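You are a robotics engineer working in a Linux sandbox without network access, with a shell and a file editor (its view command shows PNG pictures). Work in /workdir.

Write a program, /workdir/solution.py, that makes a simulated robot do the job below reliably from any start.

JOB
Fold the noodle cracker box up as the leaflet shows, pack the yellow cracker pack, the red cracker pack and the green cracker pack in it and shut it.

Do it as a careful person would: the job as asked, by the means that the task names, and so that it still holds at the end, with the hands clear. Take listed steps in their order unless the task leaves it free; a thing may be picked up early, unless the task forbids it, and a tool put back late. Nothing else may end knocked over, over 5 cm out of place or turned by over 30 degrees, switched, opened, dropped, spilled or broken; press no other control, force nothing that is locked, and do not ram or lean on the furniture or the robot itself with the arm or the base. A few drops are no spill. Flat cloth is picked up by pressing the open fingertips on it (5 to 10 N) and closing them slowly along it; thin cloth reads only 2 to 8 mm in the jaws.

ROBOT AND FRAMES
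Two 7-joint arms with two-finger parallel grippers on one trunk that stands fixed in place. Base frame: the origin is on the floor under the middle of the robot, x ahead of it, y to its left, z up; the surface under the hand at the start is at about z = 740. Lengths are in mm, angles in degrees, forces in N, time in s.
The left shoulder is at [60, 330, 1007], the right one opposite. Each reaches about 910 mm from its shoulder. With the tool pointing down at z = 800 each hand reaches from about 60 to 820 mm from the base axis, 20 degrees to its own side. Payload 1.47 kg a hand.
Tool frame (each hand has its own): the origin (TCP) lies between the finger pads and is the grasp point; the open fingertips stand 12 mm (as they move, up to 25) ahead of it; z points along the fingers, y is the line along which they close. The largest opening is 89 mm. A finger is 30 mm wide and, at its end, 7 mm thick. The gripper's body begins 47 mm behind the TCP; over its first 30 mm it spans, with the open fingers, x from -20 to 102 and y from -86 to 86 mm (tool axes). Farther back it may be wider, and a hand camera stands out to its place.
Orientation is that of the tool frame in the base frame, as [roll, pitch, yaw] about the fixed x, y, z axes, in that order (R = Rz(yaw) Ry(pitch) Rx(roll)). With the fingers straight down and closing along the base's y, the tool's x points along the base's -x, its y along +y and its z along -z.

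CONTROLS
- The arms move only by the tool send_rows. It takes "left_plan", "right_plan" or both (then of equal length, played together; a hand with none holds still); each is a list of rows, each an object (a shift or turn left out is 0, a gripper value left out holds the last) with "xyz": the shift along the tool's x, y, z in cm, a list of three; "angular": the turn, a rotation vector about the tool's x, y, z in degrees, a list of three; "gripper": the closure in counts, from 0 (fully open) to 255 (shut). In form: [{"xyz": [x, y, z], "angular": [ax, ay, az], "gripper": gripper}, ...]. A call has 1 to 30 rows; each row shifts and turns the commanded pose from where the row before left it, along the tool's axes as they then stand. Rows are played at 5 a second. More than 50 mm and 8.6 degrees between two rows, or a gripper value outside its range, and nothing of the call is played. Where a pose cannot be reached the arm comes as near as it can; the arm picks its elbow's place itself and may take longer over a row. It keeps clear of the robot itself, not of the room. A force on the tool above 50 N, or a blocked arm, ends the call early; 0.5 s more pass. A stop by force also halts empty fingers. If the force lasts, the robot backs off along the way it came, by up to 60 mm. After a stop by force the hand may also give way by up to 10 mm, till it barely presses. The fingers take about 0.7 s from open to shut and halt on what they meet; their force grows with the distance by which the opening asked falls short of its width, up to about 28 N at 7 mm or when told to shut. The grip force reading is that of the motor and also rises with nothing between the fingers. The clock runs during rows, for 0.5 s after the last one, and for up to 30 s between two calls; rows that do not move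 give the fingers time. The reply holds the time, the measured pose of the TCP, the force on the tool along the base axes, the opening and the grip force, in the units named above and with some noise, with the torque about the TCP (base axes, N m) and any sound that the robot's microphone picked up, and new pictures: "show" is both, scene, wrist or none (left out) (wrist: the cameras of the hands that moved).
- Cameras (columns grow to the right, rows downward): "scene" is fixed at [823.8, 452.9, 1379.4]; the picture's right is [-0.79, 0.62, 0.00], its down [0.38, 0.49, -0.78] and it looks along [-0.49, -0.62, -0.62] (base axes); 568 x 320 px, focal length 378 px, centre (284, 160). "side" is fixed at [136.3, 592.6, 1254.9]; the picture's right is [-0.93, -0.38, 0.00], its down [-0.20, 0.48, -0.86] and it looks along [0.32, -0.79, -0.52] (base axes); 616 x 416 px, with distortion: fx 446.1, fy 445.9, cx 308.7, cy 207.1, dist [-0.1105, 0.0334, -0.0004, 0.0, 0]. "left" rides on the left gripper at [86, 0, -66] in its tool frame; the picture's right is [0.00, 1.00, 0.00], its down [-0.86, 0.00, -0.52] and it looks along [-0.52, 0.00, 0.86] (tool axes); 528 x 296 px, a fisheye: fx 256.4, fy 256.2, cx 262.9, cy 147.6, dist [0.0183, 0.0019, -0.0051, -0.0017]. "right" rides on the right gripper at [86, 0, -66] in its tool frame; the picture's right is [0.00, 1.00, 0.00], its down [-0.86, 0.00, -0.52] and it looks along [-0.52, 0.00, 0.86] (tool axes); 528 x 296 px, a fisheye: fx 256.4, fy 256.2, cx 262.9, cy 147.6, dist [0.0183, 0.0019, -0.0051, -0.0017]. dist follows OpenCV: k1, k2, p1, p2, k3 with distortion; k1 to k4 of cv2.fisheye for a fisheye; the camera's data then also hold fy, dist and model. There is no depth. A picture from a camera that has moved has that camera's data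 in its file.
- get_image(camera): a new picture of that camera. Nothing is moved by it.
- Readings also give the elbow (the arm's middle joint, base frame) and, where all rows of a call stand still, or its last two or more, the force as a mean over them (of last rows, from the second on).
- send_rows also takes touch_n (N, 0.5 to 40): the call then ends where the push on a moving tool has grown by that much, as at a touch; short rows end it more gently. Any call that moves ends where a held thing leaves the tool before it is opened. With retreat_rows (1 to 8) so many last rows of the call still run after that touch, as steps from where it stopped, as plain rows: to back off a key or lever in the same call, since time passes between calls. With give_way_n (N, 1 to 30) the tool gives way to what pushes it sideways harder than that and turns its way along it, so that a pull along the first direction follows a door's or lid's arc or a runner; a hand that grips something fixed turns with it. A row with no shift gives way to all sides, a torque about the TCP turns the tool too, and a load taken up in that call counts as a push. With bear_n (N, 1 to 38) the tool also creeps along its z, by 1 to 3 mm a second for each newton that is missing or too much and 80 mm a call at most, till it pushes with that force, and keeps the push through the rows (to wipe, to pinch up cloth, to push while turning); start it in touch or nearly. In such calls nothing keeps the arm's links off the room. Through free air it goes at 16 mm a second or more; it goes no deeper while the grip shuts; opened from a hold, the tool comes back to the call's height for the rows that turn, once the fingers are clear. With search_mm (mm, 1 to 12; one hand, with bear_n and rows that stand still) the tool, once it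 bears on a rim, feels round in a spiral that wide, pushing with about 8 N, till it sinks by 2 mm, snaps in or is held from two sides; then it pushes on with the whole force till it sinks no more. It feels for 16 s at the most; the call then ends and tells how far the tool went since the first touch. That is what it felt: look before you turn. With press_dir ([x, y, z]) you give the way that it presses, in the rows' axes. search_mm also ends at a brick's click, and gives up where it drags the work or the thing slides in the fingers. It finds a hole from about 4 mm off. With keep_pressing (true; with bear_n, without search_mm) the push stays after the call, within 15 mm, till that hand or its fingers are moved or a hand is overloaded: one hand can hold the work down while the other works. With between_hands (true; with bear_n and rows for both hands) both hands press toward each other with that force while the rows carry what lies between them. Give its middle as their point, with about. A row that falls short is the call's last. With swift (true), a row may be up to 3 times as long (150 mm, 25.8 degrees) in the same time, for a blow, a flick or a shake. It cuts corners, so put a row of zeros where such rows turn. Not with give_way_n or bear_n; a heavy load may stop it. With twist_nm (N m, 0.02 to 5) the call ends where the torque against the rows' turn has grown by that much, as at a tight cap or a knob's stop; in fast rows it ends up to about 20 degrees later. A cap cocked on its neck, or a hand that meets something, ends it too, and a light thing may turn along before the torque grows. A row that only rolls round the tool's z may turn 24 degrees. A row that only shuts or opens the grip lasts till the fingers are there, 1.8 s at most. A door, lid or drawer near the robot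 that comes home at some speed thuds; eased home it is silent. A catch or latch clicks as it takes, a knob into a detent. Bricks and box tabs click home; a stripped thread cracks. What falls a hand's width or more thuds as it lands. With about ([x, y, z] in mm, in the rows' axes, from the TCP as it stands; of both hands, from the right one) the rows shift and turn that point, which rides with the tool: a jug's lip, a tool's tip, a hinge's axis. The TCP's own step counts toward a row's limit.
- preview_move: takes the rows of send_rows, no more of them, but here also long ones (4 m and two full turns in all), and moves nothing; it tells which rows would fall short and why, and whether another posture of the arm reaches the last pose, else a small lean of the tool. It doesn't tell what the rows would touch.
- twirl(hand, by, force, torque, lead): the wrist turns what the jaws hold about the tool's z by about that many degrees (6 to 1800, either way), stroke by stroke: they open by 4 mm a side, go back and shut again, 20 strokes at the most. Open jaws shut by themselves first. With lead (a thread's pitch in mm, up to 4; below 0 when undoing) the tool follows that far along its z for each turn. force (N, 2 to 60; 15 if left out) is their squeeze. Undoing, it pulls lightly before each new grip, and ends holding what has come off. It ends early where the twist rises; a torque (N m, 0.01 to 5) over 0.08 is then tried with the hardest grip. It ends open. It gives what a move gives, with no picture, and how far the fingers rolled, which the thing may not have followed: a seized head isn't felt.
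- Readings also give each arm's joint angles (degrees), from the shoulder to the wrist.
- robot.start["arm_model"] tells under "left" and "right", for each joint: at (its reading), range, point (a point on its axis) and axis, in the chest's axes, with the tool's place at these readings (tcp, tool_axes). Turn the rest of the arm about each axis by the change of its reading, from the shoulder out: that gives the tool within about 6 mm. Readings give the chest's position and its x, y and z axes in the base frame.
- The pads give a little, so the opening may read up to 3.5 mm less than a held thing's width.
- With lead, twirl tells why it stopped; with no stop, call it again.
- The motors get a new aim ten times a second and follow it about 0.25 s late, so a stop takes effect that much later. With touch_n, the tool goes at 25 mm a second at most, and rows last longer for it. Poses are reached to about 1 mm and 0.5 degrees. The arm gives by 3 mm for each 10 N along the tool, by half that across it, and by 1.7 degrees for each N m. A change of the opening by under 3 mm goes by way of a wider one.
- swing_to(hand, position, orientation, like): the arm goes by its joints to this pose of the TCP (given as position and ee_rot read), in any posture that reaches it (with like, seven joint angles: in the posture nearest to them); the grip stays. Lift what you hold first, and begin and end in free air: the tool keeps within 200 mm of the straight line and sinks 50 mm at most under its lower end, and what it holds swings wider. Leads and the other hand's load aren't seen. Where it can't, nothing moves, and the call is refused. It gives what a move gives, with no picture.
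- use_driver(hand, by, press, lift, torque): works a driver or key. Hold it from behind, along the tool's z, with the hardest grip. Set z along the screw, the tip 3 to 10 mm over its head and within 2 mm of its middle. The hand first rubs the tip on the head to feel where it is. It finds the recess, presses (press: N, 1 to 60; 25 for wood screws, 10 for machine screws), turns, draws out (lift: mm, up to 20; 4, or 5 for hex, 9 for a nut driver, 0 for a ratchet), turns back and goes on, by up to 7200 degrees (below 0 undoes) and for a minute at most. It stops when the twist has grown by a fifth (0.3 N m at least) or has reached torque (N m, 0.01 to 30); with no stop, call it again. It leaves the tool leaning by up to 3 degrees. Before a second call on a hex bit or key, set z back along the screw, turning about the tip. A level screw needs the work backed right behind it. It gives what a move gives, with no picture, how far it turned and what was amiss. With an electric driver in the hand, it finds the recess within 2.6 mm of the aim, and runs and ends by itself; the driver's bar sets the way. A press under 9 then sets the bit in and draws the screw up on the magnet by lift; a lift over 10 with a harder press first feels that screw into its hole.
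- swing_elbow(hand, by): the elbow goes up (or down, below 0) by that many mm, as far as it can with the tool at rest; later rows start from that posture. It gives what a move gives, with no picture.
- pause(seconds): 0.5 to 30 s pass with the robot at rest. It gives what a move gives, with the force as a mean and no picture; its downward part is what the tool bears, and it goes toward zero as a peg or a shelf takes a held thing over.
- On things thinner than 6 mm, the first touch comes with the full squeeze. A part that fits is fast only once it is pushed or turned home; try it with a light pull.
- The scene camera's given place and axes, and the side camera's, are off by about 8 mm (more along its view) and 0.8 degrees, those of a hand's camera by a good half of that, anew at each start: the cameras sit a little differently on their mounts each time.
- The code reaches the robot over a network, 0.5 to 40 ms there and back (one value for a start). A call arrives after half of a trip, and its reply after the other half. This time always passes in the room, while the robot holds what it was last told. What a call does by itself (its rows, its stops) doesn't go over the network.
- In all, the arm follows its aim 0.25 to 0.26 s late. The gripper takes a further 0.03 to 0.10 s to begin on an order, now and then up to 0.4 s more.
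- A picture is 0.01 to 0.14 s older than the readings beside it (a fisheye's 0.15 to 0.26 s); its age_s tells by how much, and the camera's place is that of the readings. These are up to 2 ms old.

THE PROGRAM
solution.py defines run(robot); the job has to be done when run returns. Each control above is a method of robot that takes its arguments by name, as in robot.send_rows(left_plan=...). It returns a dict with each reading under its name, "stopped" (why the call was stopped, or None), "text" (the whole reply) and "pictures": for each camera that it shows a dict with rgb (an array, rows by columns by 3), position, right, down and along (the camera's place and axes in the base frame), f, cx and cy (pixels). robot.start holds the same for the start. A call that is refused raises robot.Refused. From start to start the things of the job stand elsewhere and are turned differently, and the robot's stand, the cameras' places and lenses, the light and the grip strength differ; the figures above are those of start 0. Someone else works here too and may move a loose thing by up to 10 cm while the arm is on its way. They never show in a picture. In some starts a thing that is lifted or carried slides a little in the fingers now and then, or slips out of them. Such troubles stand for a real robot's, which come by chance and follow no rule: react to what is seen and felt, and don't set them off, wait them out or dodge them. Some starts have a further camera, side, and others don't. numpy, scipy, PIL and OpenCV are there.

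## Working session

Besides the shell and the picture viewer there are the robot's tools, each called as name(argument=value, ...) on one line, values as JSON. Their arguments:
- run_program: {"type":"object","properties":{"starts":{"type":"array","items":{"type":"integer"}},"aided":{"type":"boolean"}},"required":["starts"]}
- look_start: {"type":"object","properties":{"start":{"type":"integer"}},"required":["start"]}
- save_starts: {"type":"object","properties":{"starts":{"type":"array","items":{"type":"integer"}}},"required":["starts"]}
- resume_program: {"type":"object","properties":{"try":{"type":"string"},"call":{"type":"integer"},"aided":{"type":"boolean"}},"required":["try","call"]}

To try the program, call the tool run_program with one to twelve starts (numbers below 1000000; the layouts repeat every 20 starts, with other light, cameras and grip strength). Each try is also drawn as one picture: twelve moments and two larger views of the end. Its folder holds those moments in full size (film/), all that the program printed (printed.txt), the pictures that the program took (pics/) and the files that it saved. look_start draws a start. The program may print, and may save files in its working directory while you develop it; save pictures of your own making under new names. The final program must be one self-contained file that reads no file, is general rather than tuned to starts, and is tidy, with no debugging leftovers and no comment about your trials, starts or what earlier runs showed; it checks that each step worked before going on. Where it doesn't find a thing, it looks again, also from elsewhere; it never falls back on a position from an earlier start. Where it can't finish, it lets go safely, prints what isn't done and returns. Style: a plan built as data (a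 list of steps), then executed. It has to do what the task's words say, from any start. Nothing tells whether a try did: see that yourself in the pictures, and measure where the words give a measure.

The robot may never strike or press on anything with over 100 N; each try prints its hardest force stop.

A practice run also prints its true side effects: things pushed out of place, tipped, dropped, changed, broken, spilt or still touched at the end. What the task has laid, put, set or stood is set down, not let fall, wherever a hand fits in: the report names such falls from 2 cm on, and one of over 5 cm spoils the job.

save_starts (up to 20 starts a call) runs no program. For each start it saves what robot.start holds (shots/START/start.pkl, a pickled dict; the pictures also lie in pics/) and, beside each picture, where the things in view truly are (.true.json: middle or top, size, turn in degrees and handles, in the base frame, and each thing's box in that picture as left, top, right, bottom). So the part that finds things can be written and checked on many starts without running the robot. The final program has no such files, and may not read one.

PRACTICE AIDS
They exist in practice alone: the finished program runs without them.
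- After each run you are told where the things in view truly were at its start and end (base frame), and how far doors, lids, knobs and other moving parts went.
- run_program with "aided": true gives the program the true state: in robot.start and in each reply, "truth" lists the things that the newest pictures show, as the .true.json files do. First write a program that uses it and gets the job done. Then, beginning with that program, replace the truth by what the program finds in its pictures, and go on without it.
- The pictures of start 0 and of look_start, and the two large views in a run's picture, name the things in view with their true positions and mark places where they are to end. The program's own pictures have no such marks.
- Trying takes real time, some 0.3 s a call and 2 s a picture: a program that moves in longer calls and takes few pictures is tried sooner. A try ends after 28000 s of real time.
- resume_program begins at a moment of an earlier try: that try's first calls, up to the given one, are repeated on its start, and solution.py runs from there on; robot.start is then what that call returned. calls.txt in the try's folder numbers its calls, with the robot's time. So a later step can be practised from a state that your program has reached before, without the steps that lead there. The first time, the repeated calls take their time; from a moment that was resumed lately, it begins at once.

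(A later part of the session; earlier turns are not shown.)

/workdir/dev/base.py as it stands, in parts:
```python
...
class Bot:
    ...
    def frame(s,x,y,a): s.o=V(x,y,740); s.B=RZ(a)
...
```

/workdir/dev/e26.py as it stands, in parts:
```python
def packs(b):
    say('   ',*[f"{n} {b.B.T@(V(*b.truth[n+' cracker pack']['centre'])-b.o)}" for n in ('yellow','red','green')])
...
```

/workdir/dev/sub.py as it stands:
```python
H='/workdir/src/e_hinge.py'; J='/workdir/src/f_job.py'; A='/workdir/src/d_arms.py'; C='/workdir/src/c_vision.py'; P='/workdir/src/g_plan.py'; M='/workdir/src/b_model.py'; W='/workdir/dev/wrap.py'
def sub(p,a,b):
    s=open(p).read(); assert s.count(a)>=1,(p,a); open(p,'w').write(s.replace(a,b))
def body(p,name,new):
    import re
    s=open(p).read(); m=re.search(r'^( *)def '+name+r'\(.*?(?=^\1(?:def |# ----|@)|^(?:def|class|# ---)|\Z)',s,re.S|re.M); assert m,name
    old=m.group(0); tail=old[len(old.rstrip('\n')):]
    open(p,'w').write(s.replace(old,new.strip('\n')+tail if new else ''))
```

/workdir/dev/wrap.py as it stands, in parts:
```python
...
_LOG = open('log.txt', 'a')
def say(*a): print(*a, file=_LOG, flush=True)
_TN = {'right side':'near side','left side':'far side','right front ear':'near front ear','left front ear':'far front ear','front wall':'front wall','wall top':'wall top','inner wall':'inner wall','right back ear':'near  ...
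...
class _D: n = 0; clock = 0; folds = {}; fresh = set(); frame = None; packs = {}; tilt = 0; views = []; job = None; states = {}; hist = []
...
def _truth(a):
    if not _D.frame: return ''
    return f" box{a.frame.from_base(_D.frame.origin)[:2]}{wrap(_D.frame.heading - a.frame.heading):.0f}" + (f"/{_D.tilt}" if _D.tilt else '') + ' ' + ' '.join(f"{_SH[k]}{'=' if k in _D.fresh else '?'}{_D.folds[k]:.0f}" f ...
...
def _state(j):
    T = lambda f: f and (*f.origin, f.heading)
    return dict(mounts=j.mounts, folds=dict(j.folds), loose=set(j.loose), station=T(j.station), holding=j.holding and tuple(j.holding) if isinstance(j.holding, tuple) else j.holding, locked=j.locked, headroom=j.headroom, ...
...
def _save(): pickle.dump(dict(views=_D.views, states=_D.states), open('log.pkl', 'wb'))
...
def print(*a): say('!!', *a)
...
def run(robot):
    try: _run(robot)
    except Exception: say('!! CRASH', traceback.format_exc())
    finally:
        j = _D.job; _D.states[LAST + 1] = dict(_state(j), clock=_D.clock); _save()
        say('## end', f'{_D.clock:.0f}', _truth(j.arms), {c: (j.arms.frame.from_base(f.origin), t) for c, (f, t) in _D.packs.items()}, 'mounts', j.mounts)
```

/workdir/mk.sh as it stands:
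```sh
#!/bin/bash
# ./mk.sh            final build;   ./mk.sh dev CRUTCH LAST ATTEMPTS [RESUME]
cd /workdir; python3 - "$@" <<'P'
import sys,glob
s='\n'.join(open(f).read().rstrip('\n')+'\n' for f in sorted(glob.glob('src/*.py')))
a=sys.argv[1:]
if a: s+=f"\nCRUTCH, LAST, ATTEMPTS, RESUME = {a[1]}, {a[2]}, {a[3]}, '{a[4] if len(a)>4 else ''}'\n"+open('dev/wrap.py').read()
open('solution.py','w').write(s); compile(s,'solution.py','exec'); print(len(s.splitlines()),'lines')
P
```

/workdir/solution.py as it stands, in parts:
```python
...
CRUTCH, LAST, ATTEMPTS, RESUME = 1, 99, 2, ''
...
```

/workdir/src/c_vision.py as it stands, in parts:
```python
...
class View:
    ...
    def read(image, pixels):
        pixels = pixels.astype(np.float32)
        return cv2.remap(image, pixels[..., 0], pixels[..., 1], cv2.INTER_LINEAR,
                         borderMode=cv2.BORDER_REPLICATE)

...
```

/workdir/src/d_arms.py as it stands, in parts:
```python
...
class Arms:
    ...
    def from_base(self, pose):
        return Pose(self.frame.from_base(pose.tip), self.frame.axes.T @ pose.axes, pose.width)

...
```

```bash
cd /workdir; cat src/d_arms.py src/e_hinge.py
```

```text
# --------------------------------------------------------------- the arms

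HANDS = ('left', 'right')
OTHER = {'left': 'right', 'right': 'left'}
SHOULDER = {'left': vec(60, 330, 0), 'right': vec(60, -330, 0)}
TABLE = 740

Pose = namedtuple('Pose', 'tip axes width')     # tip: midway between the fingertips


def down(x, y, z, camera, width=0, lean=(0, 0)):
    return Pose(vec(x, y, z), ori(camera, lean), width)


def shifted(pose, shift):
    return pose._replace(tip=pose.tip + shift)


def at_height(pose, height):
    return pose._replace(tip=vec(*pose.tip[:2], height))


def pad_pose(point, axes, width, facing):
    """The pose in which the finger whose pad faces this way ends at the point."""
    across = axes[:, 1] * np.sign(axes[:, 1] @ facing)
    return Pose(point + across * width / 2, axes, width)


def finger_length(width):
    """How far the fingertips stand ahead of the TCP."""
    return np.sqrt(55 ** 2 - (width / 2 - 8.5) ** 2) - 29.8


def tcp(pose):
    return pose.tip - pose.axes[:, 2] * finger_length(pose.width)


def outward(hand, pose):
    """The bearing of the wrist from the shoulder; the camera cannot turn through its opposite."""
    return bearing(pose.tip - pose.axes[:, 2] * 270 - SHOULDER[hand])


def coordinates(hand, pose):
    """A pose as numbers between which the hand can go straight."""
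    camera, lean = azimuth_and_lean(pose.axes)
    middle = outward(hand, pose)
    return np.r_[pose.tip, middle + wrap(camera - middle), pose.width, lean]


def rows_through(poses):
    rows = []
    for before, after in zip(poses, poses[1:]):
        row = {'xyz': (before.axes.T @ (tcp(after) - tcp(before)) / 10).tolist(),
               'angular': rotvec(before.axes.T @ after.axes).tolist()}
        if abs(after.width - before.width) > 1e-6:
            row['gripper'] = int(np.clip(round((88.7 - after.width) / 0.348), 0, 255))
        rows.append(row)
    return rows


class Arms:
    """Moves the hands.  It takes and gives poses and forces in its frame, which is the box's."""

    def __init__(self, robot):
        self.robot, self.reply, self.heard = robot, robot.start, ''
        self.frame = Frame(0, 0, TABLE, 0)
        self.aim = {hand: self.measured(hand, self.width(hand)) for hand in HANDS}

    def call(self, control, **arguments):
        try:
            self.reply = getattr(self.robot, control)(**arguments)
        except self.robot.Refused as refusal:
            raise Trouble(f'the robot refused a move: {refusal}') from None
        self.heard += self.reply.get('heard') or ''

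    def to_base(self, pose):
        return Pose(self.frame.to_base(pose.tip), self.frame.axes @ pose.axes, pose.width)

    def from_base(self, pose):
        return Pose(self.frame.from_base(pose.tip), self.frame.axes.T @ pose.axes, pose.width)

    def width(self, hand):
        return self.reply[f'{hand}_grip_width']

    def measured(self, hand, width):
        axes = Rotation.from_euler('xyz', self.reply[f'{hand}_ee_rot'], degrees=True).as_matrix()
        return Pose(self.reply[f'{hand}_position'] + axes[:, 2] * finger_length(width), axes, width)

    def actual(self, hand):
        return self.from_base(self.measured(hand, self.width(hand)))

    def aimed(self, hand):
        return self.from_base(self.aim[hand])

    def force(self, hand):
        return self.reply.get(f'{hand}_mean force', self.reply[f'{hand}_wrist_force']) @ self.frame.axes

    def pressing(self, hand):
        return f'{hand}_still pressing with' in self.reply

    def resync(self, *hands):
        """Take the measured pose as the one from which the next rows start."""
        for hand in hands:
            self.aim[hand] = self.measured(hand, self.aim[hand].width)

    def subdivide(self, goals, step, sweep):
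        last, poses = self.aim, []
        for goal in goals:
            ends = {hand: (coordinates(hand, last[hand]), coordinates(hand, goal[hand])) for hand in goal}
            rows = max(max(np.linalg.norm(b[:3] - a[:3]) / step,
                           (abs(b[3] - a[3]) + np.linalg.norm(b[5:] - a[5:])) / sweep)
                       for a, b in ends.values())
            count = max(1, int(np.ceil(rows - 1e-3)))
            for part in np.arange(1, count + 1) / count:
                between = {hand: a + (b - a) * part for hand, (a, b) in ends.items()}
                poses.append({hand: down(*c[:5], c[5:]) for hand, c in between.items()})
            last = goal
        return poses

    def move(self, ways, step=40, sweep=8, settle=0, touch=None, carrying=False):
        """Take each hand through its poses, all in step; False if a touch ended the move."""
        goals = [dict(zip(ways, map(self.to_base, poses))) for poses in zip(*ways.values())]
        goals += goals[-1:] * settle
        for _ in range(20):
            goals = self.subdivide(goals, step, sweep)
            plans = {f'{hand}_plan': rows_through([self.aim[hand]] + [g[hand] for g in goals[:30]])
                     for hand in ways}
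            self.call('send_rows', **plans, **({'touch_n': touch} if touch else {}))
            stop = self.reply['stopped'] or ''
            row = re.search(r'row (\d+)', stop)
            played = min(int(row.group(1)) if row else 30, len(goals))
            self.aim.update(goals[played - 1])
            short = any('out of reach' in key for key in self.reply)
            if stop or short:
                self.resync(*ways)
            if 'as was asked' in stop:
                return False
            if short or stop and (carrying or 'held thing' not in stop):
                self.aim.update({hand: self.measured(hand, self.width(hand)) for hand in ways})
                raise Trouble(stop or 'a pose is out of reach')
            goals = goals[played - bool(stop):]
            if not goals:
                return True
        raise Trouble('a move does not come to its end')

    def go(self, hand, *poses, **options):
        return self.move({hand: poses}, **options)

    def reach(self, hand, *poses, **options):
        """Go through free air, and correct what the last pose is off by."""
        self.go(hand, *poses, settle=1, **options)
        self.resync(hand)
        self.go(hand, poses[-1])

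    def rise(self, hand, height):
        pose = self.aimed(hand)
        if pose.tip[2] < height - 5:
            self.go(hand, at_height(pose, height))
            self.resync(hand)

    def travel(self, hand, goal, height, settle=0):
        """Rise to this height, cross over, and come down at the goal."""
        self.rise(hand, height)
        over = [at_height(goal, height)] if goal.tip[2] < height else []
        self.go(hand, *over, goal, settle=settle)
        self.resync(hand)

    def grip(self, hand, width, settle=2):
        self.go(hand, self.aimed(hand)._replace(width=width), settle=settle)

    def swing(self, hand, pose, joints):
        self.grip(hand, pose.width, settle=0)
        pose = self.to_base(pose)
        angles = Rotation.from_matrix(pose.axes).as_euler('xyz', degrees=True)
        self.call('swing_to', hand=hand, position=tcp(pose).tolist(), orientation=angles.tolist(),
                  like=joints)
        self.resync(hand)

    def keep_pressing(self, hand, force):
        """Press straight down and stay so; the arm is drawn in by what the load bends it out."""
        pose = self.aim[hand]
        inward = -unit((pose.tip - SHOULDER[hand]) * (1, 1, 0))
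        draw = {'xyz': (pose.axes.T @ inward * force * 0.0028).tolist()}
        self.call('send_rows', **{f'{hand}_plan': [{}] * 2 + [draw] * 5 + [{}] * 3},
                  bear_n=force, keep_pressing=True, press_dir=(-pose.axes[2]).tolist())
        self.resync(hand)

    def pause(self, seconds):
        if seconds:
            self.call('pause', seconds=seconds)

    def view(self, hand, mount):
        """A picture from this hand's camera, with balls that cover what the hands hide."""
        picture = self.robot.get_image(camera=hand)['pictures'][hand]
        blobs = []
        for which in HANDS:
            pose = self.measured(which, self.width(which))
            balls = [((0, sign * (pose.width / 2 + y), -z), radius) for sign in (1, -1)
                     for y, z, radius in ((4, 8, 18), (8, 28, 22), (12, 55, 28))]
            balls.append(((0, 0, -98), 45))
            if which != hand:
                balls += [((86, 0, -103), 42), ((0, 0, -163), 65), ((0, 0, -243), 75), ((0, 0, -323), 90)]
            blobs += [(pose.tip + pose.axes @ centre, radius) for centre, radius in balls]
        return View(hand, picture, blobs, mount)

# --------------------------------------------------------------- lifting a flat panel

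Hold = namedtuple('Hold', 'hand x y camera lean')
Lift = namedtuple('Lift', 'hold camera along length push overfold width seconds least')

FLOOR_HOLD = Hold('right', 15, -58, -90, (0, -12))

# Board springs back to about half of its fold, so each panel is folded well past its place.
# The wings alone are left springy: their push on the sides is what keeps the lid shut.
LIFTS = {
    'near side': Lift(Hold('left', 55, 68, 70, (10, 8)), -90, 33, WALL, (12, 12), 168, 30, 4, 80),
    'far side': Lift(Hold('right', -50, -5, -90, (-10, -8)), 90, 33, WALL, (12, 12), 168, 30, 4, 80),
    'inner wall': Lift(FLOOR_HOLD, 0, 0, INNER, (11, 18), 150, 70, 1.5, 55),
    'far wing': Lift(Hold('left', -30, -175, 80, (0, 12)), -90, -205, WING, (15, 15), 106, 40, 0, 42),
    'near wing': Lift(Hold('left', 30, -175, 80, (0, 12)), -90, -205, WING, (15, 15), 106, 40, 0, 42),
    'flap': Lift(Hold('left', 0, -185, 80, (0, 12)), 0, 0, FLAP, (15, 15), 172, 40, 4, 90),
}


class Hinge:
    """A crease that lies on the table, and the finger pad that folds the panel beyond it."""

    def __init__(self, arms, name):
        self.arms, self.lift, self.out = arms, LIFTS[name], PANELS[name].out
        self.hand, self.length = OTHER[self.lift.hold.hand], self.lift.length
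        self.point = PANELS[name].crease + abs(np.cross(Z, self.out)) * self.lift.along

    def pose(self, reach, height, width=70):
        axes = ori(self.lift.camera, 3 * self.out[:2])
        return pad_pose(self.point + self.out * reach + Z * height, axes, width, -self.out)

    def pad(self):
        """The reach and the height at which the end of the pad truly is."""
        pose = self.arms.actual(self.hand)
        end = pad_pose(pose.tip, pose.axes, pose.width, self.out).tip - self.point
        return end @ self.out, end[2]

    def push(self):
        return self.arms.force(self.hand) @ self.out

    def catch_edge(self, edge, height, force):
        """Push the pad against the panel's cut edge; gives the reach and the height aimed at."""
        arms, hand = self.arms, self.hand
        arms.reach(hand, self.pose(edge + 7, height + 25), self.pose(edge + 7, height + 2.7), step=25)
        arms.reach(hand, self.pose(edge + 5, height), step=3)
        sag = -0.25 * cos(outward(hand, arms.aim[hand]) - arms.frame.heading - bearing(self.out))
        reach, level = edge - 4, 2 * height - self.pad()[1] + 3 * sag
        for _ in range(5):
            arms.go(hand, self.pose(reach, level), step=3)
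            if self.push() > force - 2:
                break
            more = min(4, (force - self.push()) / 1.8)
            reach, level = reach - more, level + sag * more + np.clip(height - self.pad()[1], 0, 0.8)
        return reach, level

    def pry(self):
        """Break the crease: the pad lifts the edge by friction, as far as it holds."""
        length = self.length
        reach, level = self.catch_edge(length, 0.3, self.lift.push[0] + 1)
        bite = length - reach
        for angles in ((3, 6), (10, 14, 18), (22, 26, 30), (35, 39, 44)):
            way = [self.pose((length - bite) * cos(t),
                             level + length * sin(t) - max(bite - 4, 0) * 0.7 * sin(max(t - 14, 0)))
                   for t in angles]
            self.arms.go(self.hand, *way, step=5)
            if self.push() < 2.5:
                break
            force = self.arms.force(self.hand) @ (self.out * cos(angles[-1]) + Z * sin(angles[-1]))
            bite += np.clip((np.interp(angles[-1], (0, 24), self.lift.push) - force) / 1.6, -2, 3)
        self.arms.go(self.hand, self.pose(length - 6, 36), self.pose(length + 10, 36))

    def stand_up(self, angle):
        """Push the panel upright from this angle, with the end of the pad well under its edge."""
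        length, slack = self.length, 0
        edge, level = length * cos(angle), max(1.5, length * sin(angle) - 12)
        if angle < 35:
            reach, level = self.catch_edge(edge + 2, level, 7)
            slack = (reach - self.pad()[0]) / cos(angle)
            self.point = self.point + self.out * np.clip(self.pad()[0] - edge, -3, 3)
        else:
            self.arms.reach(self.hand, self.pose(edge + 16, 75), self.pose(edge + 16, level), step=25)
        way = [self.pose((length + slack) * cos(t) + 1.5 * sin(t),
                         min(level + length * (sin(t) - sin(angle)), length - 11))
               for t in (17, 25, 33, 42, 52, 63, 75, 88) if t > min(angle + 4, 80)]
        self.arms.go(self.hand, *way, step=6)
        if angle < 35 and self.push() < 2:
            raise Trouble('the panel slipped off the finger')

    def fold_over(self):
        """Press the upright panel over, keep it there, and let it come back."""
        arms, hand, lift = self.arms, self.hand, self.lift

        def on_face(t, deeper=0):
            radius = self.length - 9
            return self.pose(radius * cos(t) + 1.5 * sin(t),
                             1.5 + radius * sin(t) - 1.5 * cos(t) - deeper, lift.width)

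        way = [on_face(t) for t in (110, 125, 140, 155) if t < lift.overfold - 5]
        arms.go(hand, *way, on_face(lift.overfold), step=6)
        deeper = 0
        for _ in range(2 if lift.seconds else 0):
            lag = self.pad()[1] - 1.5 - (self.length - 9) * sin(lift.overfold) + 1.5 * cos(lift.overfold)
            if lag < 1 or arms.force(hand)[2] > 30:
                break
            deeper += min(lag, 5)
            arms.go(hand, on_face(lift.overfold, deeper), step=2)
        arms.pause(lift.seconds)
        height = self.length - 7
        arms.go(hand, *way[-2::-2], self.pose(0, height, 50), self.pose(30, height, 60),
                self.pose(35, 75, 60), step=15)
```

```bash
cd /workdir; cat src/f_job.py
```

```text
# --------------------------------------------------------------- the job

# Places of the middle of the box at which both hands reach what they have to: x, heading.
WORK_X, WORK_HEADING = 385, 5
SHUTTING_PLACE = (372, 35)
PACK_Y = -5

SURVEY = {
    'left': (down(300, 210, 310, 180), [27, -41, 0, 134, 0, 87, -153]),
    'right': (down(290, -200, 310, 180), [29, -42, 0, 135, 0, 87, -150]),
}
PACK_LOOKOUTS = [(300, 210, 310, 180), (430, 130, 290, 180), (420, 150, 290, 0), (440, 0, 290, -90)]
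BLANK_LOOKOUTS = [(290, -200, 310, 180), (380, -260, 300, 180), (400, -300, 300, -90)]
CALIBRATION = {
    'right': [(-60, -150, 210, -140), (10, -170, 170, -70), (50, -110, 190, 0), (0, -120, 190, 90)],
    'left': [(-80, 30, 210, -170), (-30, 20, 200, -90), (30, 50, 170, 0), (-30, 60, 170, 80)],
}
LOCKED_FRONT = {'near side': 91, 'far side': 91, 'near front ear': 90, 'far front ear': 90,
                'front wall': 90, 'wall top': 84, 'inner wall': 96}


def check(condition, complaint):
    if not condition:
        raise Trouble(complaint)


def side_of(name):
    return -1 if name.startswith('near') else 1


def front_pad(y, z, lean, width):
    """The left hand astride the front wall, the end of its outer pad at y and z."""
    return pad_pose(vec(0, y, z), ori(0, (0, lean)), width, -Y)


def on_lid(back_wall, lid, along, inside):
    """The point so far along the lid and so far off its inner face, at these folds."""
    slope = back_wall + lid
    return vec(0, -FRONT_Y - WALL * cos(back_wall) - along * cos(slope) + inside * sin(slope),
               CARD / 2 + WALL * sin(back_wall) + along * sin(slope) + inside * cos(slope))


class Job:
    """What is known of the box and the packs, and the steps that work on them."""

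    def __init__(self, robot):
        self.arms = Arms(robot)
        self.mounts = {hand: np.zeros(6) for hand in HANDS}
        self.folds = dict.fromkeys(PANELS, 0.0)
        self.loose = set()      # the folds that may change by themselves
        self.station = None     # where the box ought to be
        self.holding = None     # how a hand holds the box now
        self.locked = False
        self.headroom = 100
        self.packs = {}

    # ---- looking

    def view(self, hand):
        return self.arms.view(hand, self.mounts[hand])

    def in_base(self, x, y, height, camera):
        return self.arms.from_base(down(x, y, self.arms.frame.origin[2] + height, camera))

    def find_box(self, hand, lookout, *unsure):
        """Find the box and its loose folds anew; the unsure ones may have any angle."""
        self.loose.update(unsure)
        for higher in (0, 50, 100):
            self.arms.travel(hand, shifted(lookout, Z * higher), self.headroom, settle=1)
            loose = sorted(self.loose)
            fit = measure_box(self.view(hand), self.arms.frame, self.folds, loose, unsure)
            if fit.share > 0.5 and fit.count > 40:
                self.arms.frame = fit.frame
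                self.folds.update({name: fit.folds[name] for name, doubt in zip(loose, fit.doubt[3:])
                                   if doubt < 4 or name in unsure})
                return
        raise Trouble('the box is not to be seen')

    def look(self, hand, lookout, *unsure):
        self.find_box(hand, lookout, *unsure)
        check(self.arms.frame.gap(self.station) < 45, 'the box has been moved')

    def check_fold(self, name, least):
        check(self.folds[name] >= least, f'the {name} stands at {self.folds[name]:.0f} degrees only')

    def search_packs(self, colours):
        """Look over the whole table, from one lookout after the other."""
        missing = list(colours)
        for lookout in PACK_LOOKOUTS:
            self.arms.travel('left', self.in_base(*lookout), 250, settle=1)
            view = self.view('left')
            for colour in list(missing):
                place = find_pack(view, colour, vec(450, 80, self.arms.frame.origin[2]), 330)
                if place:
                    self.packs[colour] = place
                    missing.remove(colour)
            if not missing:
                return
        raise Trouble(f'the {missing[0]} pack is not to be seen')

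    def see_pack(self, view, colour, reach):
        """Find a pack anew near its last place, on the table or in the box."""
        place = find_pack(view, colour, self.packs[colour].origin, reach)
        if place:
            x, y, z = self.arms.frame.from_base(place.origin)
            floor = CARD if abs(x) < SIDE_X and abs(y) < FRONT_Y else 0
            self.packs[colour] = fit_pack(view, colour, place.moved(0, 0, floor - z, 0))[0]
        return bool(place)

    # ---- holding

    def let_go(self):
        """Open what pinches, and raise both hands clear of the box."""
        self.holding = None
        for hand in HANDS:
            if 1.5 < self.arms.width(hand) < 26 and self.arms.aimed(hand).tip[2] < self.headroom:
                self.arms.grip(hand, 28)
            self.arms.rise(hand, self.arms.aimed(hand).tip[2] + 30 * self.arms.pressing(hand))
            self.arms.rise(hand, self.headroom)

    def clear_hands(self):
        self.let_go()
        height = max(150, self.headroom)
        self.arms.move({'left': [down(0, 130, height, 0)],
                        'right': [down(-20 if height < 200 else -150, -250, height, -90)]})
        self.arms.resync(*HANDS)

    def hold_down(self, hold, lookout, *unsure):
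        """Have one hand press the board to the table while the other looks from its lookout."""
        arms, hand = self.arms, hold.hand
        if self.holding != hold or not arms.pressing(hand):
            self.clear_hands()
            arms.travel(OTHER[hand], lookout, self.headroom)
            pose = down(hold.x, hold.y, 0, hold.camera, 0, hold.lean)
            pose = at_height(pose, CARD + 5 + abs(pose.axes[2, :2]) @ (14.5, 5))
            arms.travel(hand, at_height(pose, 65), self.headroom)
            check(arms.go(hand, pose, touch=8), 'something is in the way of the holding hand')
            arms.reach(hand, pose)
            arms.keep_pressing(hand, 24)
            self.holding = hold
        self.look(OTHER[hand], lookout, *unsure)
        check(arms.pressing(hand) and np.linalg.norm(arms.actual(hand).tip[:2] - hold[1:3]) < 16,
              'the holding hand is not in its place')

    def pinch_front(self, x=0):
        """Have the left hand hold the box by its finished front wall."""
        if self.holding == x:
            return
        self.clear_hands()
        self.find_box('left', down(x + 30, 110, 135, 0, 30))
        pose = down(x, 83, 27 if self.headroom > 200 else 18, 0, 28)
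        self.arms.reach('left', at_height(pose, 62))
        check(self.arms.go('left', pose, touch=8), 'the fingers do not fit over the front wall')
        self.arms.grip('left', 0, settle=3)
        self.arms.resync('left')
        check(6 < self.arms.width('left') < 15, 'the front wall is not in the fingers')
        self.holding = x

    # ---- moving the box

    def move_box(self):
        """Bring the box to its station."""
        for _ in range(9):
            if self.arms.frame.gap(self.station) < 16:
                return
            if self.locked:
                self.carry_box()
            else:
                self.drag_blank()
        check(self.arms.frame.gap(self.station) < 28, 'the box cannot be brought to its place')

    def drag_blank(self):
        """One stroke with both hands' fingertips; the board follows only part of it."""
        arms = self.arms
        spots = {'left': down(0, 50, 0, 50, 60), 'right': down(0, -190, 0, -90, 60)}
        self.let_go()
        arms.move({hand: [at_height(pose, self.headroom), at_height(pose, CARD + 6)]
                   for hand, pose in spots.items()}, step=30, settle=1)
        arms.resync(*HANDS)
        heights = dict.fromkeys(HANDS, CARD + 2)
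        for _ in range(8):
            arms.move({hand: [at_height(spots[hand], heights[hand])] for hand in HANDS}, step=2)
            missing = {hand: 8.5 - arms.force(hand)[2] for hand in HANDS}
            if max(missing.values()) < 1.5:
                break
            heights = {hand: heights[hand] - min(missing[hand] / 3, 2.5) for hand in HANDS}
        else:
            raise Trouble('the fingertips do not find the blank')
        felt = np.mean([arms.actual(hand).tip[2] for hand in HANDS]) - 2.7
        start = arms.frame
        shift = start.from_base(self.station.origin) * (1, 1, 0)
        turned = wrap(self.station.heading - start.heading)
        gain = min(1.35, 140 / (np.linalg.norm(shift) + 2.5 * abs(turned)))
        ways = {hand: [] for hand in HANDS}
        for part in np.linspace(0, gain, 6)[1:]:
            axes = turn(Z * turned * part)
            for hand, pose in spots.items():
                tip = axes @ at_height(pose, heights[hand]).tip + shift * part
                ways[hand].append(Pose(tip, axes @ pose.axes, pose.width))
        arms.move(ways, step=8, sweep=2)
        arms.move({hand: [at_height(way[-1], self.headroom)] for hand, way in ways.items()})
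        arms.resync(*HANDS)
        arms.frame = start.moved(*(start.axes @ shift)[:2] * 0.7 * gain, felt, turned * 0.7 * gain)
        arms.travel('left', down(0, 130, 150, 50, 60), self.headroom)
        self.find_box('right', down(0, -160, 190, -90, 60))

    def carry_box(self):
        self.pinch_front()
        pose, self.arms.frame = self.arms.aimed('left'), self.station
        self.arms.go('left', pose, step=15, sweep=3)
        self.let_go()
        self.find_box('left', down(30, 110, 135, 0, 30))

    def free_y(self, front):
        """How far to the left the box may stand with this much room before the packs."""
        axes = Frame(WORK_X, 0, 0, WORK_HEADING)
        rim = [(x, y, 0) for x in np.linspace(-62, 62, 9) for y in (-26, 26)]
        points = axes.from_base(np.vstack([pack.to_base(rim) for pack in self.packs.values()]))
        return min(points[abs(points[:, 0]) < 125, 1], default=1000) - front

    def set_station(self, x, y):
        self.station = Frame(x, y, self.arms.frame.origin[2], WORK_HEADING)
        self.move_box()

    # ---- the steps

    def survey(self):
        self.arms.frame = Frame(0, 0, TABLE, 0)
        for hand, (pose, joints) in SURVEY.items():
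            self.arms.swing(hand, pose, joints)
        self.search_packs(PACK_COLOURS)
        for lookout in BLANK_LOOKOUTS:
            self.arms.travel('right', self.in_base(*lookout), 250, settle=1)
            view = self.view('right')
            frame = search_box(view, Frame(430, -180, TABLE, 0), self.folds, 240, range(0, 360, 6))
            fit = fit_box([view], frame, self.folds)
            if fit.share > 0.5 and fit.count > 100:
                self.arms.frame = Frame(*fit.frame.origin, wrap(fit.frame.heading))
                return
        raise Trouble('the blank is not to be seen')

    def place_blank(self):
        self.set_station(WORK_X, np.clip(self.free_y(226), -240, -130))

    def calibrate(self):
        """The flat blank, seen from several sides, tells how each camera sits on its hand."""
        views = []
        for hand, lookouts in CALIBRATION.items():
            self.clear_hands()
            for lookout in lookouts:
                self.arms.travel(hand, down(*lookout), self.headroom, settle=1)
                views.append(self.view(hand))
        mounts = dict(self.mounts)
        fit = fit_box(views, self.arms.frame, self.folds, (), mounts, (14, 9, 6, 4, 2.5, 2.5, 2))
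        check(fit.share > 0.75, 'the pictures of the blank do not agree')
        self.mounts, self.arms.frame = mounts, fit.frame

    def fold_panel(self, name):
        """Lift a panel that lies on the table, and crease it."""
        lift, hinge = LIFTS[name], Hinge(self.arms, name)
        lookout = down(*(hinge.point + hinge.out * 25)[:2], 125, lift.camera, 70)
        self.hold_down(lift.hold, lookout, name)
        for tries in range(4):
            if self.folds[name] > 5:
                break
            check(tries < 3, f'the {name} does not come up')
            hinge.pry()
            self.hold_down(lift.hold, lookout, name)
        hinge.stand_up(self.folds[name])
        hinge.fold_over()
        self.folds[name] = 0.55 * lift.overfold
        ears = [ear for ear, panel in PANELS.items() if panel.parent == name]
        self.look(hinge.hand, lookout, name, *ears)
        self.check_fold(name, lift.least)

    def fold_ear(self, name):
        """One finger backs the side wall while the other sweeps the ear round and squeezes it."""
        sign, end = side_of(name), PANELS[name].out
        hand, lookout = 'left' if end[1] > 0 else 'right', down(sign * 125, end[1] * 85, 125, 0, 60)
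        if hand == 'left':
            self.hold_down(FLOOR_HOLD, lookout)
        else:
            self.pinch_front()
            self.look(hand, lookout)
        wall = np.clip(self.folds[PANELS[name].parent], 80, 94)
        up, inward = vec(sign * cos(wall), 0, sin(wall)), vec(-sign * sin(wall), 0, cos(wall))
        backing = vec(sign * SIDE_X, 0, CARD / 2) + end * (EAR_Y - 25)

        def pose(angle, width, height=22, gap=0):
            pad = backing - inward * (2 + gap + 15 * cos(angle)) + up * height
            return Pose(pad + (end * cos(angle) + inward * sin(angle)) * width / 2,
                        ori(sign * end[1] * angle, (sign * (90 - wall), 0)), width)

        self.arms.reach(hand, pose(-50, 58, 85, 5), pose(-50, 58, 60, 5))
        self.arms.go(hand, pose(-50, 58, 22, 5), pose(-25, 56, 22, 3), pose(0, 57), pose(20, 58),
                     pose(45, 56), pose(70, 44), pose(90, 14), step=12, settle=3)
        self.arms.go(hand, pose(90, 18, 40, 1), pose(90, 18, 85, 1), step=20)
        self.folds[name] = 87
        self.look(hand, lookout, name)
        self.check_fold(name, 72)

    def raise_front_wall(self):
        """Pull the front wall up by the inner wall, which stands on it like a handle."""
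        lookout = down(20, 150, 125, 0, 60)
        self.hold_down(FLOOR_HOLD, lookout)

        def pose(angle, width):
            lean, radius = angle / 3, INNER_Y - FRONT_Y
            return down(0, FRONT_Y + radius * cos(angle) - 18 * sin(lean),
                        CARD / 2 + radius * sin(angle) + 18 * cos(lean), 0, width, (0, -lean))

        self.arms.reach('left', down(0, 150, 75, 0, 60), down(0, 148, 19.5, 0, 60), step=20)
        self.arms.go('left', pose(0, 30), pose(0, 0), step=4, settle=2)
        check(self.arms.width('left') > 1.5, 'the inner wall is not in the fingers')
        self.arms.go('left', *[pose(angle, 0) for angle in (10, 20, 30, 40, 50, 60, 45, 30)],
                     pose(30, 70), step=8, settle=2)
        self.folds['front wall'] = 24
        self.look('left', lookout, 'front wall', 'inner wall')
        self.check_fold('front wall', 12)

    def square_side(self, name):
        """Push a side wall upright, so that the inner wall can pass over its ear."""
        out = X * side_of(name)

        def pose(reach, height):
            return pad_pose(out * (SIDE_X + reach) + (0, 40, height), ori(90, 3 * out[:2]), 60, -out)

        self.arms.travel('left', pose(22, 90), self.headroom)
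        self.arms.go('left', pose(22, 34), pose(4, 34), pose(-2, 34), step=12, settle=2)
        self.arms.go('left', pose(15, 34), pose(15, 90), step=20)

    def roll_inner_wall(self):
        """The outer finger holds the front wall up; the inner one takes the inner wall round."""
        arms, angle, radius = self.arms, self.folds['front wall'], INNER_Y - FRONT_Y
        behind = FRONT_Y + radius * cos(angle) + 10
        low = min(radius * sin(angle) - 6, 36)
        arms.travel('left', front_pad(behind + 2, 75, 3, 70), self.headroom)
        arms.reach('left', front_pad(behind, low, 3, 70), step=15)
        way = [front_pad(FRONT_Y + radius * cos(t), radius * sin(t) - 9, 3, 70)
               for t in (28, 36, 44, 52) if t > angle]
        arms.go('left', *way, front_pad(min(108, behind), 37, 3, 70), front_pad(90.5, 36, 3, 70),
                front_pad(91.5, 36, 52, 72), step=8)
        # The inner wall's slope, the finger's distance along it, the hand's lean, the wall's crease.
        for slope, along, lean, y, z in (
                (155, 33, 49, 88, 56.5), (165, 31, 40, 88, 56.5), (180, 32, 28, 88, 56.5),
                (200, 33, 16, 87, 56.5), (220, 35, 6, 85, 56), (235, 36, 0, 83, 55),
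                (248, 36, 0, 81.5, 54), (258, 36, 0, 80.5, 53), (265, 35, 0, 80, 52), (270, 35, 0, 80, 51)):
            y, z = y + along * cos(slope) + sin(slope), z + along * sin(slope) - cos(slope)
            width = (89 - y) / cos(lean)
            arms.go('left', front_pad(89, z - width * sin(lean), lean, width), step=4, sweep=5)
            check(arms.force('left')[2] < 22, 'the inner wall jams on an ear')
        arms.go('left', front_pad(83, 16, 0, 0), settle=3)
        arms.go('left', front_pad(83, 11, 0, 0), step=2, settle=3)

    def press_tabs_home(self):
        """The right hand presses the wall top flat while the left one guides the inner wall."""
        arms, self.holding = self.arms, None
        arms.rise('right', 35)
        arms.rise('right', 95)
        check(arms.width('left') < 14, 'the inner wall does not close on the ears')
        arms.resync('left')
        guide = arms.aimed('left')._replace(width=10.5)
        thumb = down(-72, guide.tip[1] + 2.5, 56.5, 90, 0, (-21, 6))
        arms.go('right', down(-40, -110, 100, -90), down(-80, -90, 100, 90))
        arms.reach('right', shifted(thumb, (-14, -40, 45)), shifted(thumb, Z * 13))
        arms.go('right', thumb, step=3)
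        arms.grip('left', 10.5, settle=3)
        arms.heard, depth = '', 0
        for _ in range(12):
            depth += np.clip((41 - arms.force('right')[2]) / 5, -1, 3)
            arms.move({'left': [shifted(guide, -Z * min(0.4 * depth, 6))],
                       'right': [shifted(thumb, (0.25 * depth, 0, -depth))]}, step=2)
            if 'click' in arms.heard:
                break
        arms.pause(1)
        arms.go('left', shifted(guide, -Z * 6)._replace(width=13), settle=3)
        arms.pause(2)
        arms.go('right', shifted(thumb, Z * 13), shifted(thumb, (-14, -40, 45)), down(-80, -110, 110, 90),
                step=20)
        return 'click' in arms.heard

    def lock_front_wall(self):
        lookout = down(20, 150, 125, 0, 60)
        self.hold_down(FLOOR_HOLD, lookout, 'front wall', 'inner wall')
        for name in ('near side', 'far side'):
            if self.folds[name] < 87:
                self.square_side(name)
        self.roll_inner_wall()
        clicked = self.press_tabs_home()
        self.let_go()
        before = self.folds
        self.folds = {**before, **LOCKED_FRONT}
        self.look('left', lookout, 'front wall')
        if self.folds['front wall'] < 80 or not clicked:
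            self.folds = {**before, 'wall top': 30}
            raise Trouble('the tabs are not in their slots')
        self.folds.update(LOCKED_FRONT)
        self.loose -= set(LOCKED_FRONT)
        self.locked = True

    def make_room_for_lid(self):
        self.set_station(WORK_X + 7, np.clip(self.free_y(124), -140, -110))

    def raise_back_wall(self):
        """Swing the back wall up and crease the lid, holding them by the near wing."""
        arms = self.arms
        self.pinch_front(55)
        arms.travel('right', down(-105, -220, 130, 0, 70), self.headroom)
        self.look('right', down(-105, -200, 130, 90, 70))

        def pose(back_wall, lid, width, away=0):
            axes = ori(90, (0, back_wall + lid - 35))
            x = -LID_X - 8 * (width > 50)
            return Pose(on_lid(back_wall, lid, 95, 16) + X * x - axes[:, 2] * away, axes, width)

        start = self.folds['back wall'], self.folds['lid']
        arms.reach('right', pose(*start, 70, 70), pose(*start, 70), step=20)
        arms.go('right', pose(*start, 30), pose(*start, 0), step=3, settle=3)
        check(arms.width('right') > 1.5, 'the wing is not in the fingers')
        self.headroom = 240
        way = [pose(angle, start[1] * (92 - angle) / 92, 0)
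               for angle in (10, 20, 30, 40, 50, 60, 70, 80, 88, 92) if angle > start[0]]
        arms.go('right', *way, step=12, settle=10)
        arms.go('right', *[pose(angle, 95 - angle, 0) for angle in (80, 70, 60, 50, 42, 36)],
                step=10, settle=10)
        arms.go('right', pose(40, 48, 0), pose(43, 33, 0), step=12)
        arms.go('right', pose(43, 33, 30), pose(43, 33, 70), step=5, settle=2)
        arms.go('right', pose(43, 33, 70, 70))
        self.let_go()
        self.folds.update({'back wall': 38, 'lid': 25})
        self.look('right', down(-165, -110, 240, 165), 'back wall', 'lid')
        self.check_fold('back wall', 25)
        self.check_fold('lid', 12)

    def over_pack(self, colour, height, width):
        """The left hand above a pack, its camera as nearly toward the box as the wrist allows."""
        pack = self.packs[colour]
        middle = outward('left', down(*pack.origin, 0))
        camera = min((c for c in (pack.heading, pack.heading + 180) if abs(wrap(c - middle)) < 160),
                     key=lambda c: abs(wrap(c + 100)))
        return self.arms.from_base(down(*pack.origin + Z * height, camera, width))

    def look_at_packs(self, colours):
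        """The places of these packs in the box, as x, y and turn."""
        self.arms.travel('left', down(0, PACK_Y, 125, -90, 70), 110, settle=1)
        view, places = self.view('left'), []
        for colour in colours:
            check(self.see_pack(view, colour, 60), f'the {colour} pack does not lie in the box')
            x, y, _ = self.arms.frame.from_base(self.packs[colour].origin)
            places.append((x, y, wrap(self.packs[colour].heading - self.arms.frame.heading - 90, 180)))
        return places

    def pick_pack(self, colour, grip):
        """Take a pack with the fingertips this high up its sides; gives the pose it was taken in."""
        arms, height = self.arms, 135
        for _ in range(6):
            expected = self.packs[colour]
            arms.travel('left', self.over_pack(colour, height, 62), 60, settle=1)
            if not self.see_pack(self.view('left'), colour, 120):
                self.search_packs([colour])
            if np.linalg.norm(self.packs[colour].origin - expected.origin) > 25:
                height = 135
            elif height > 60:
                height = 55
            else:
                break
        pose = self.over_pack(colour, grip, 62)
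        arms.reach('left', at_height(pose, pose.tip[2] + 24))
        check(arms.go('left', pose, touch=6), f'the fingers do not fit over the {colour} pack')
        arms.grip('left', 44, settle=4)
        pose = arms.aimed('left')
        if not 47 < arms.width('left') < 56:
            arms.grip('left', 70)
            raise Trouble(f'the {colour} pack is not in the fingers')
        return pose

    def set_down(self, pose):
        """Lower what the left hand holds till it lies, and let go of it."""
        arms = self.arms
        if not arms.go('left', shifted(pose, Z * 6), touch=8, carrying=True):
            check(arms.actual('left').tip[2] < pose.tip[2] + 14, 'the pack does not go in')
        arms.go('left', shifted(pose, -Z), step=2, touch=4, carrying=True)
        arms.grip('left', 57, settle=3)
        arms.rise('left', 70)

    def carry_pack(self, colour, taken, slot):
        """Carry the pack low, lift it over the wall, and see how it lies in the fingers."""
        arms = self.arms
        over, way = shifted(slot, Z * 53), [shifted(taken, Z * 27)]
        if taken.tip[1] > 215:
            part = (taken.tip[1] - 190) / (taken.tip[1] - slot.tip[1])
            way.append(over._replace(tip=way[0].tip + (slot.tip - taken.tip) * (part, part, 0)))
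        arms.go('left', *way, at_height(way[-1], over.tip[2]), over, step=25, settle=1, carrying=True)
        check(arms.width('left') > 47, f'the {colour} pack has slipped out')
        arms.resync('left')
        expected = Frame(*arms.frame.to_base((slot.tip[0], PACK_Y, CARD + 53)), arms.frame.heading + 90)
        place, share = fit_pack(self.view('left'), colour, expected)
        if share > 0.6:
            slid = arms.frame.from_base(place.origin)[1] - PACK_Y
            slot = shifted(slot, -Y * slid)
        arms.go('left', at_height(slot, over.tip[2]), carrying=True)
        self.set_down(slot)

    def put_pack(self, colour, x):
        arms = self.arms
        self.clear_hands()
        self.look('left', down(30, 110, 135, 0, 62))
        grip = 11 if x == 0 else 7
        taken = self.pick_pack(colour, grip)
        try:
            self.carry_pack(colour, taken, down(x, PACK_Y, CARD + grip, -90, 44))
        except Trouble:
            if arms.width('left') > 47:
                arms.rise('left', taken.tip[2] + 62)
                arms.reach('left', at_height(taken, arms.aimed('left').tip[2]))
                self.set_down(taken)
            raise
        self.packs[colour] = Frame(*arms.frame.to_base((x, PACK_Y, CARD)), arms.frame.heading + 90)
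        (at_x, at_y, turned), = self.look_at_packs([colour])
        check(abs(at_x - x) < 9 and abs(at_y - PACK_Y) < 7 and abs(turned) < 7,
              f'the {colour} pack lies askew')

    def spread_packs(self, *colours):
        """Open the fingers between two packs, to make room for the third."""
        arms = self.arms
        self.look('left', down(30, 110, 135, 0, 62))
        places = self.look_at_packs(colours)
        pose = down(np.mean([x for x, _, _ in places]), PACK_Y, 14, -90)
        arms.reach('left', at_height(pose, 60), at_height(pose, 30))
        check(arms.go('left', pose, touch=8), 'the fingers do not fit between the packs')
        arms.go('left', *[down(0, PACK_Y, 14, -90, width) for width in (20, 35, 45, 52, 58)], settle=3)
        places = self.look_at_packs(colours)
        check(all(abs(x) > 60 for x, _, _ in places), 'the packs are not far enough apart')

    def bring_box_forward(self):
        self.set_station(*SHUTTING_PLACE)

    def tuck_wings(self):
        """Both hands squeeze the wings in, and take the lid down by them."""
        arms, start = self.arms, (self.folds['back wall'], self.folds['lid'])

        def both(*stages, **options):
            ways = {hand: [] for hand in HANDS}
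            for back_wall, lid, x, inside, shift in stages:
                for hand, sign in zip(HANDS, (1, -1)):
                    tip = on_lid(back_wall, lid, 125, inside) + (sign * (x + 14.1), 0, -3.3) + shift
                    ways[hand].append(Pose(tip, ori(180, (sign * 13, 0)), 0))
            arms.move(ways, **options)

        ahead = on_lid(*start, 125, 18)[1] + 60
        arms.travel('left', down(100, 60, self.headroom, 0), self.headroom)
        arms.travel('left', down(140, ahead + 10, 205, 180), 205)
        both((*start, 135, 18, (0, 55, 20)), settle=1)
        arms.resync(*HANDS)
        both((*start, 131, 18, 0), step=20)
        both((*start, 117, 18, 0), (*start, 107, 21, 0), (*start, 94.5, 23, 0), step=5, settle=2)
        check(arms.force('left')[0] > 2.5 and arms.force('right')[0] < -2.5, 'the wings are not between the hands')
        both(*[(back_wall, lid, 94.5, 23, Y * lead) for back_wall, lid, lead in (
            (42, 38, 0), (48, 50, 0), (57, 51, 0), (65, 52, 0), (74, 53, 0), (82, 54, 1),
            (90, 56, 2), (90, 64, 3), (90, 71, 3), (90, 78, 3)) if back_wall + lid > sum(start)], step=6)
        both((90, 78, 102, 23, Y * 3), (90, 78, 125, 23, (0, 3, 5)), (90, 78, 130, 23, (0, 3, 60)), step=10)
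        self.folds.update({'back wall': 90, 'lid': 80, 'near wing': 89, 'far wing': 89,
                           'near back ear': 90, 'far back ear': 90})
        self.loose = {'back wall', 'lid'}
        arms.travel('left', down(100, 150, 200, 180), 200)

    def shut_lid(self):
        arms, lookout = self.arms, down(-90, 10, 170, 180)
        self.clear_hands()
        self.look('right', down(-165, -110, 240, 165), 'back wall', 'lid')
        if self.folds['back wall'] + self.folds['lid'] < 160:
            self.tuck_wings()
        self.headroom = 150
        self.look('right', lookout, 'lid')
        self.check_fold('lid', 68)
        arms.travel('right', down(-20, 45, 110, 180), self.headroom)
        check(arms.go('right', down(-20, 45, 49.5, 180), step=5, settle=5, touch=20)
              or arms.actual('right').tip[2] < 53, 'something keeps the lid from shutting')
        self.folds['lid'] = 90
        self.look('right', lookout, 'lid')
        self.check_fold('lid', 86)
```

```bash
cd /workdir; cat src/g_plan.py
```

```text
# --------------------------------------------------------------- the plan

PLAN = [
    ('find the blank and the packs', Job.survey),
    ('slide the blank to where both hands reach it', Job.place_blank),
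    ('calibrate the hand cameras', Job.calibrate),
    ('fold up the near side', Job.fold_panel, 'near side'),
    ('fold up the far side', Job.fold_panel, 'far side'),
    ('turn in the far front ear', Job.fold_ear, 'far front ear'),
    ('turn in the near front ear', Job.fold_ear, 'near front ear'),
    ('crease the inner wall', Job.fold_panel, 'inner wall'),
    ('raise the front wall', Job.raise_front_wall),
    ('fold the inner wall over the ears and lock its tabs', Job.lock_front_wall),
    ('move the box to where both hands reach the lid', Job.make_room_for_lid),
    ('turn in the near back ear', Job.fold_ear, 'near back ear'),
    ('turn in the far back ear', Job.fold_ear, 'far back ear'),
    ('crease the far wing', Job.fold_panel, 'far wing'),
    ('crease the near wing', Job.fold_panel, 'near wing'),
    ('crease the flap', Job.fold_panel, 'flap'),
    ('raise the back wall and the lid', Job.raise_back_wall),
    ('pack the yellow pack', Job.put_pack, 'yellow', -40),
    ('pack the red pack', Job.put_pack, 'red', 40),
    ('make room between them', Job.spread_packs, 'yellow', 'red'),
    ('pack the green pack', Job.put_pack, 'green', 0),
    ('move the box to where both hands reach the wings', Job.bring_box_forward),
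    ('shut the lid with its wings and flap inside', Job.shut_lid),
]
ATTEMPTS = 4


def attempt(job, goal, action, *arguments):
    """Do one step; after a trouble, let go, find the box again and start the step anew."""
    for tries in range(ATTEMPTS):
        try:
            if tries and job.station:
                job.clear_hands()
                job.find_box('left', down(30, 80, 190, 0, 60))
            if job.station and job.arms.frame.gap(job.station) > 30:
                job.move_box()
            action(job, *arguments)
            return True
        except Trouble as trouble:
            print(f'Could not {goal}: {trouble}.')
    return False


def run(robot):
    job, steps = Job(robot), list(PLAN)
    while steps and attempt(job, *steps[0]):
        steps.pop(0)
    try:
        job.let_go()
    except Trouble as trouble:
        print(f'Could not raise the hands: {trouble}.')
    print('Not done: ' + '; '.join(step[0] for step in steps) if steps else 'The box is packed and shut.')
```

```bash
cd /workdir; python3 - <<'P'
exec(open('/workdir/dev/sub.py').read())
sub(W,"def say(*a): print(*a, file=_LOG, flush=True)","def say(*a): _LOG.write(' '.join(map(str, a)) + '\\n'); _LOG.flush()")
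sub(W,"""    finally:
        j = _D.job; _D.states[LAST + 1] = dict(_state(j), clock=_D.clock); _save()
        say('## end', f'{_D.clock:.0f}', _truth(j.arms), {c: (j.arms.frame.from_base(f.origin), t) for c, (f, t) in _D.packs.items()}, 'mounts', j.mounts)""",
"""    try:
        j = _D.job; _D.states[LAST + 1] = dict(_state(j), clock=_D.clock); _save()
        say('## end', f'{_D.clock:.0f}', _truth(j.arms), {c: (j.arms.frame.from_base(f.origin), t) for c, (f, t) in _D.packs.items()}, 'mounts', j.mounts)
    except Exception: say('!! CRASH', traceback.format_exc())""")
P
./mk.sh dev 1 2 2
```

```text
1569 lines
```

run_program(starts=[18], aided=true)

```text
start 18: the program ran to its end; ended at 443 s after 358 calls; force stops 0; side effects: none; picture: runs/046_start18/film.png
truly, at the start (base frame, mm): noodle cracker box middle [442.0, -292.0, 741.0], turned 148.0 degrees; yellow cracker pack middle [344.0, 33.0, 750.0], turned 25.0 degrees; noodle cracker box inside top [441.0, -293.0, 743.0], turned 148.0 degrees; red cracker pack middle [386.0, 220.0, 750.0], turned 4.0 degrees; green cracker pack middle [566.0, -1.0, 750.0], turned -86.0 degrees; noodle cracker box left back ear middle [490.0, -451.0, 741.0], turned to 0.0 degrees (shut 90.0, open 0.0); noodle cracker box back wall middle [383.0, -386.0, 741.0], turned to -0.0 degrees (shut 90.0, open 0.0); noodle cracker box left side middle [549.0, -358.0, 741.0], turned to 0.0 degrees (shut 90.0, open 0.0); noodle cracker box left lid wing middle [425.0, -539.0, 741.0], turned to 0.0 degrees (shut 90.0, open 0.0); noodle cracker box lid middle [328.0, -476.0, 741.0], turned to -0.0 degrees (shut 90.0, open 0.0); noodle cracker box left front ear middle [608.0, -262.0, 741.0],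 turned to -0.0 degrees (shut 90.0, open 0.0); noodle cracker box front wall middle [500.0, -197.0, 741.0], turned to -0.0 degrees (shut 90.0, open 0.0); noodle cracker box right back ear middle [277.0, -319.0, 741.0], turned to 0.0 degrees (shut 90.0, open 0.0); noodle cracker box right side middle [335.0, -226.0, 741.0], turned to 0.0 degrees (shut 90.0, open 0.0); noodle cracker box wall top middle [514.0, -174.0, 741.0], turned to -0.0 degrees (shut 90.0, open 0.0); noodle cracker box right lid wing middle [228.0, -417.0, 741.0], turned to 0.0 degrees (shut 90.0, open 0.0)
truly, at the end (base frame, mm): noodle cracker box middle [397.0, -245.0, 741.0], turned -178.0 degrees; yellow cracker pack middle [344.0, 33.0, 750.0], turned 25.0 degrees; noodle cracker box inside top [397.0, -246.0, 743.0], turned -178.0 degrees; red cracker pack middle [386.0, 220.0, 750.0], turned 4.0 degrees; green cracker pack middle [566.0, -1.0, 750.0], turned -86.0 degrees; noodle cracker box lid middle [404.0, -461.0, 741.0], turned to -0.0 degrees (shut 90.0, open 0.0); noodle cracker box lid flap middle [408.0, -562.0, 742.0], turned to 0.1 degrees (shut 90.0, open 0.0); noodle cracker box right lid wing middle [289.0, -468.0, 742.0], turned to 0.4 degrees (shut 90.0, open 0.0); noodle cracker box front wall middle [393.0, -134.0, 742.0], turned to 0.3 degrees (shut 90.0, open 0.0); noodle cracker box wall top middle [392.0, -107.0, 742.0], turned to -0.0 degrees (shut 90.0, open 0.0); noodle cracker box right front ear middle [267.0, -137.0, 742.0], turned to 0.0 degrees (shut 90.0, open 0.0); noodle cracker box inner wall middle [391.0, -80.0, 742.0], turned to -0.0 degrees (shut 90.0, open 0.0); noodle cracker box back wall middle [401.0, -355.0, 741.0], turned to 0.0 degrees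 (shut 90.0, open 0.0); noodle cracker box right side middle [271.0, -249.0, 742.0], turned to 0.2 degrees (shut 90.0, open 0.0); noodle cracker box left lid wing middle [520.0, -460.0, 742.0], turned to 0.2 degrees (shut 90.0, open 0.0); noodle cracker box right back ear middle [275.0, -359.0, 742.0], turned to 0.2 degrees (shut 90.0, open 0.0)
truly, parts that move: noodle cracker box left back ear turns from 90 (shut) to 0 (open) degrees: 0 at the start, 0 to 0.2 on the way, 0.1 at the end; noodle cracker box back wall turns from 90 (shut) to 0 (open) degrees: -0 at the start, -0 to 0.6 on the way, 0 at the end; noodle cracker box left side turns from 90 (shut) to 0 (open) degrees: 0 at the start, 0 to 0.1 on the way, 0.1 at the end; noodle cracker box left lid wing turns from 90 (shut) to 0 (open) degrees: 0 at the start, 0 to 0.2 on the way, 0.2 at the end; noodle cracker box lid turns from 90 (shut) to 0 (open) degrees: -0 at the start, -0.8 to 0.1 on the way, -0 at the end; noodle cracker box left front ear turns from 90 (shut) to 0 (open) degrees: -0 at the start, -0 to -0 on the way, 0 at the end; noodle cracker box front wall turns from 90 (shut) to 0 (open) degrees: -0 at the start, -0 to 0.5 on the way, 0.3 at the end; noodle cracker box right back ear turns from 90 (shut) to 0 (open) degrees: 0 at the start, 0 to 0.2 on the way, 0.2 at the end
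```

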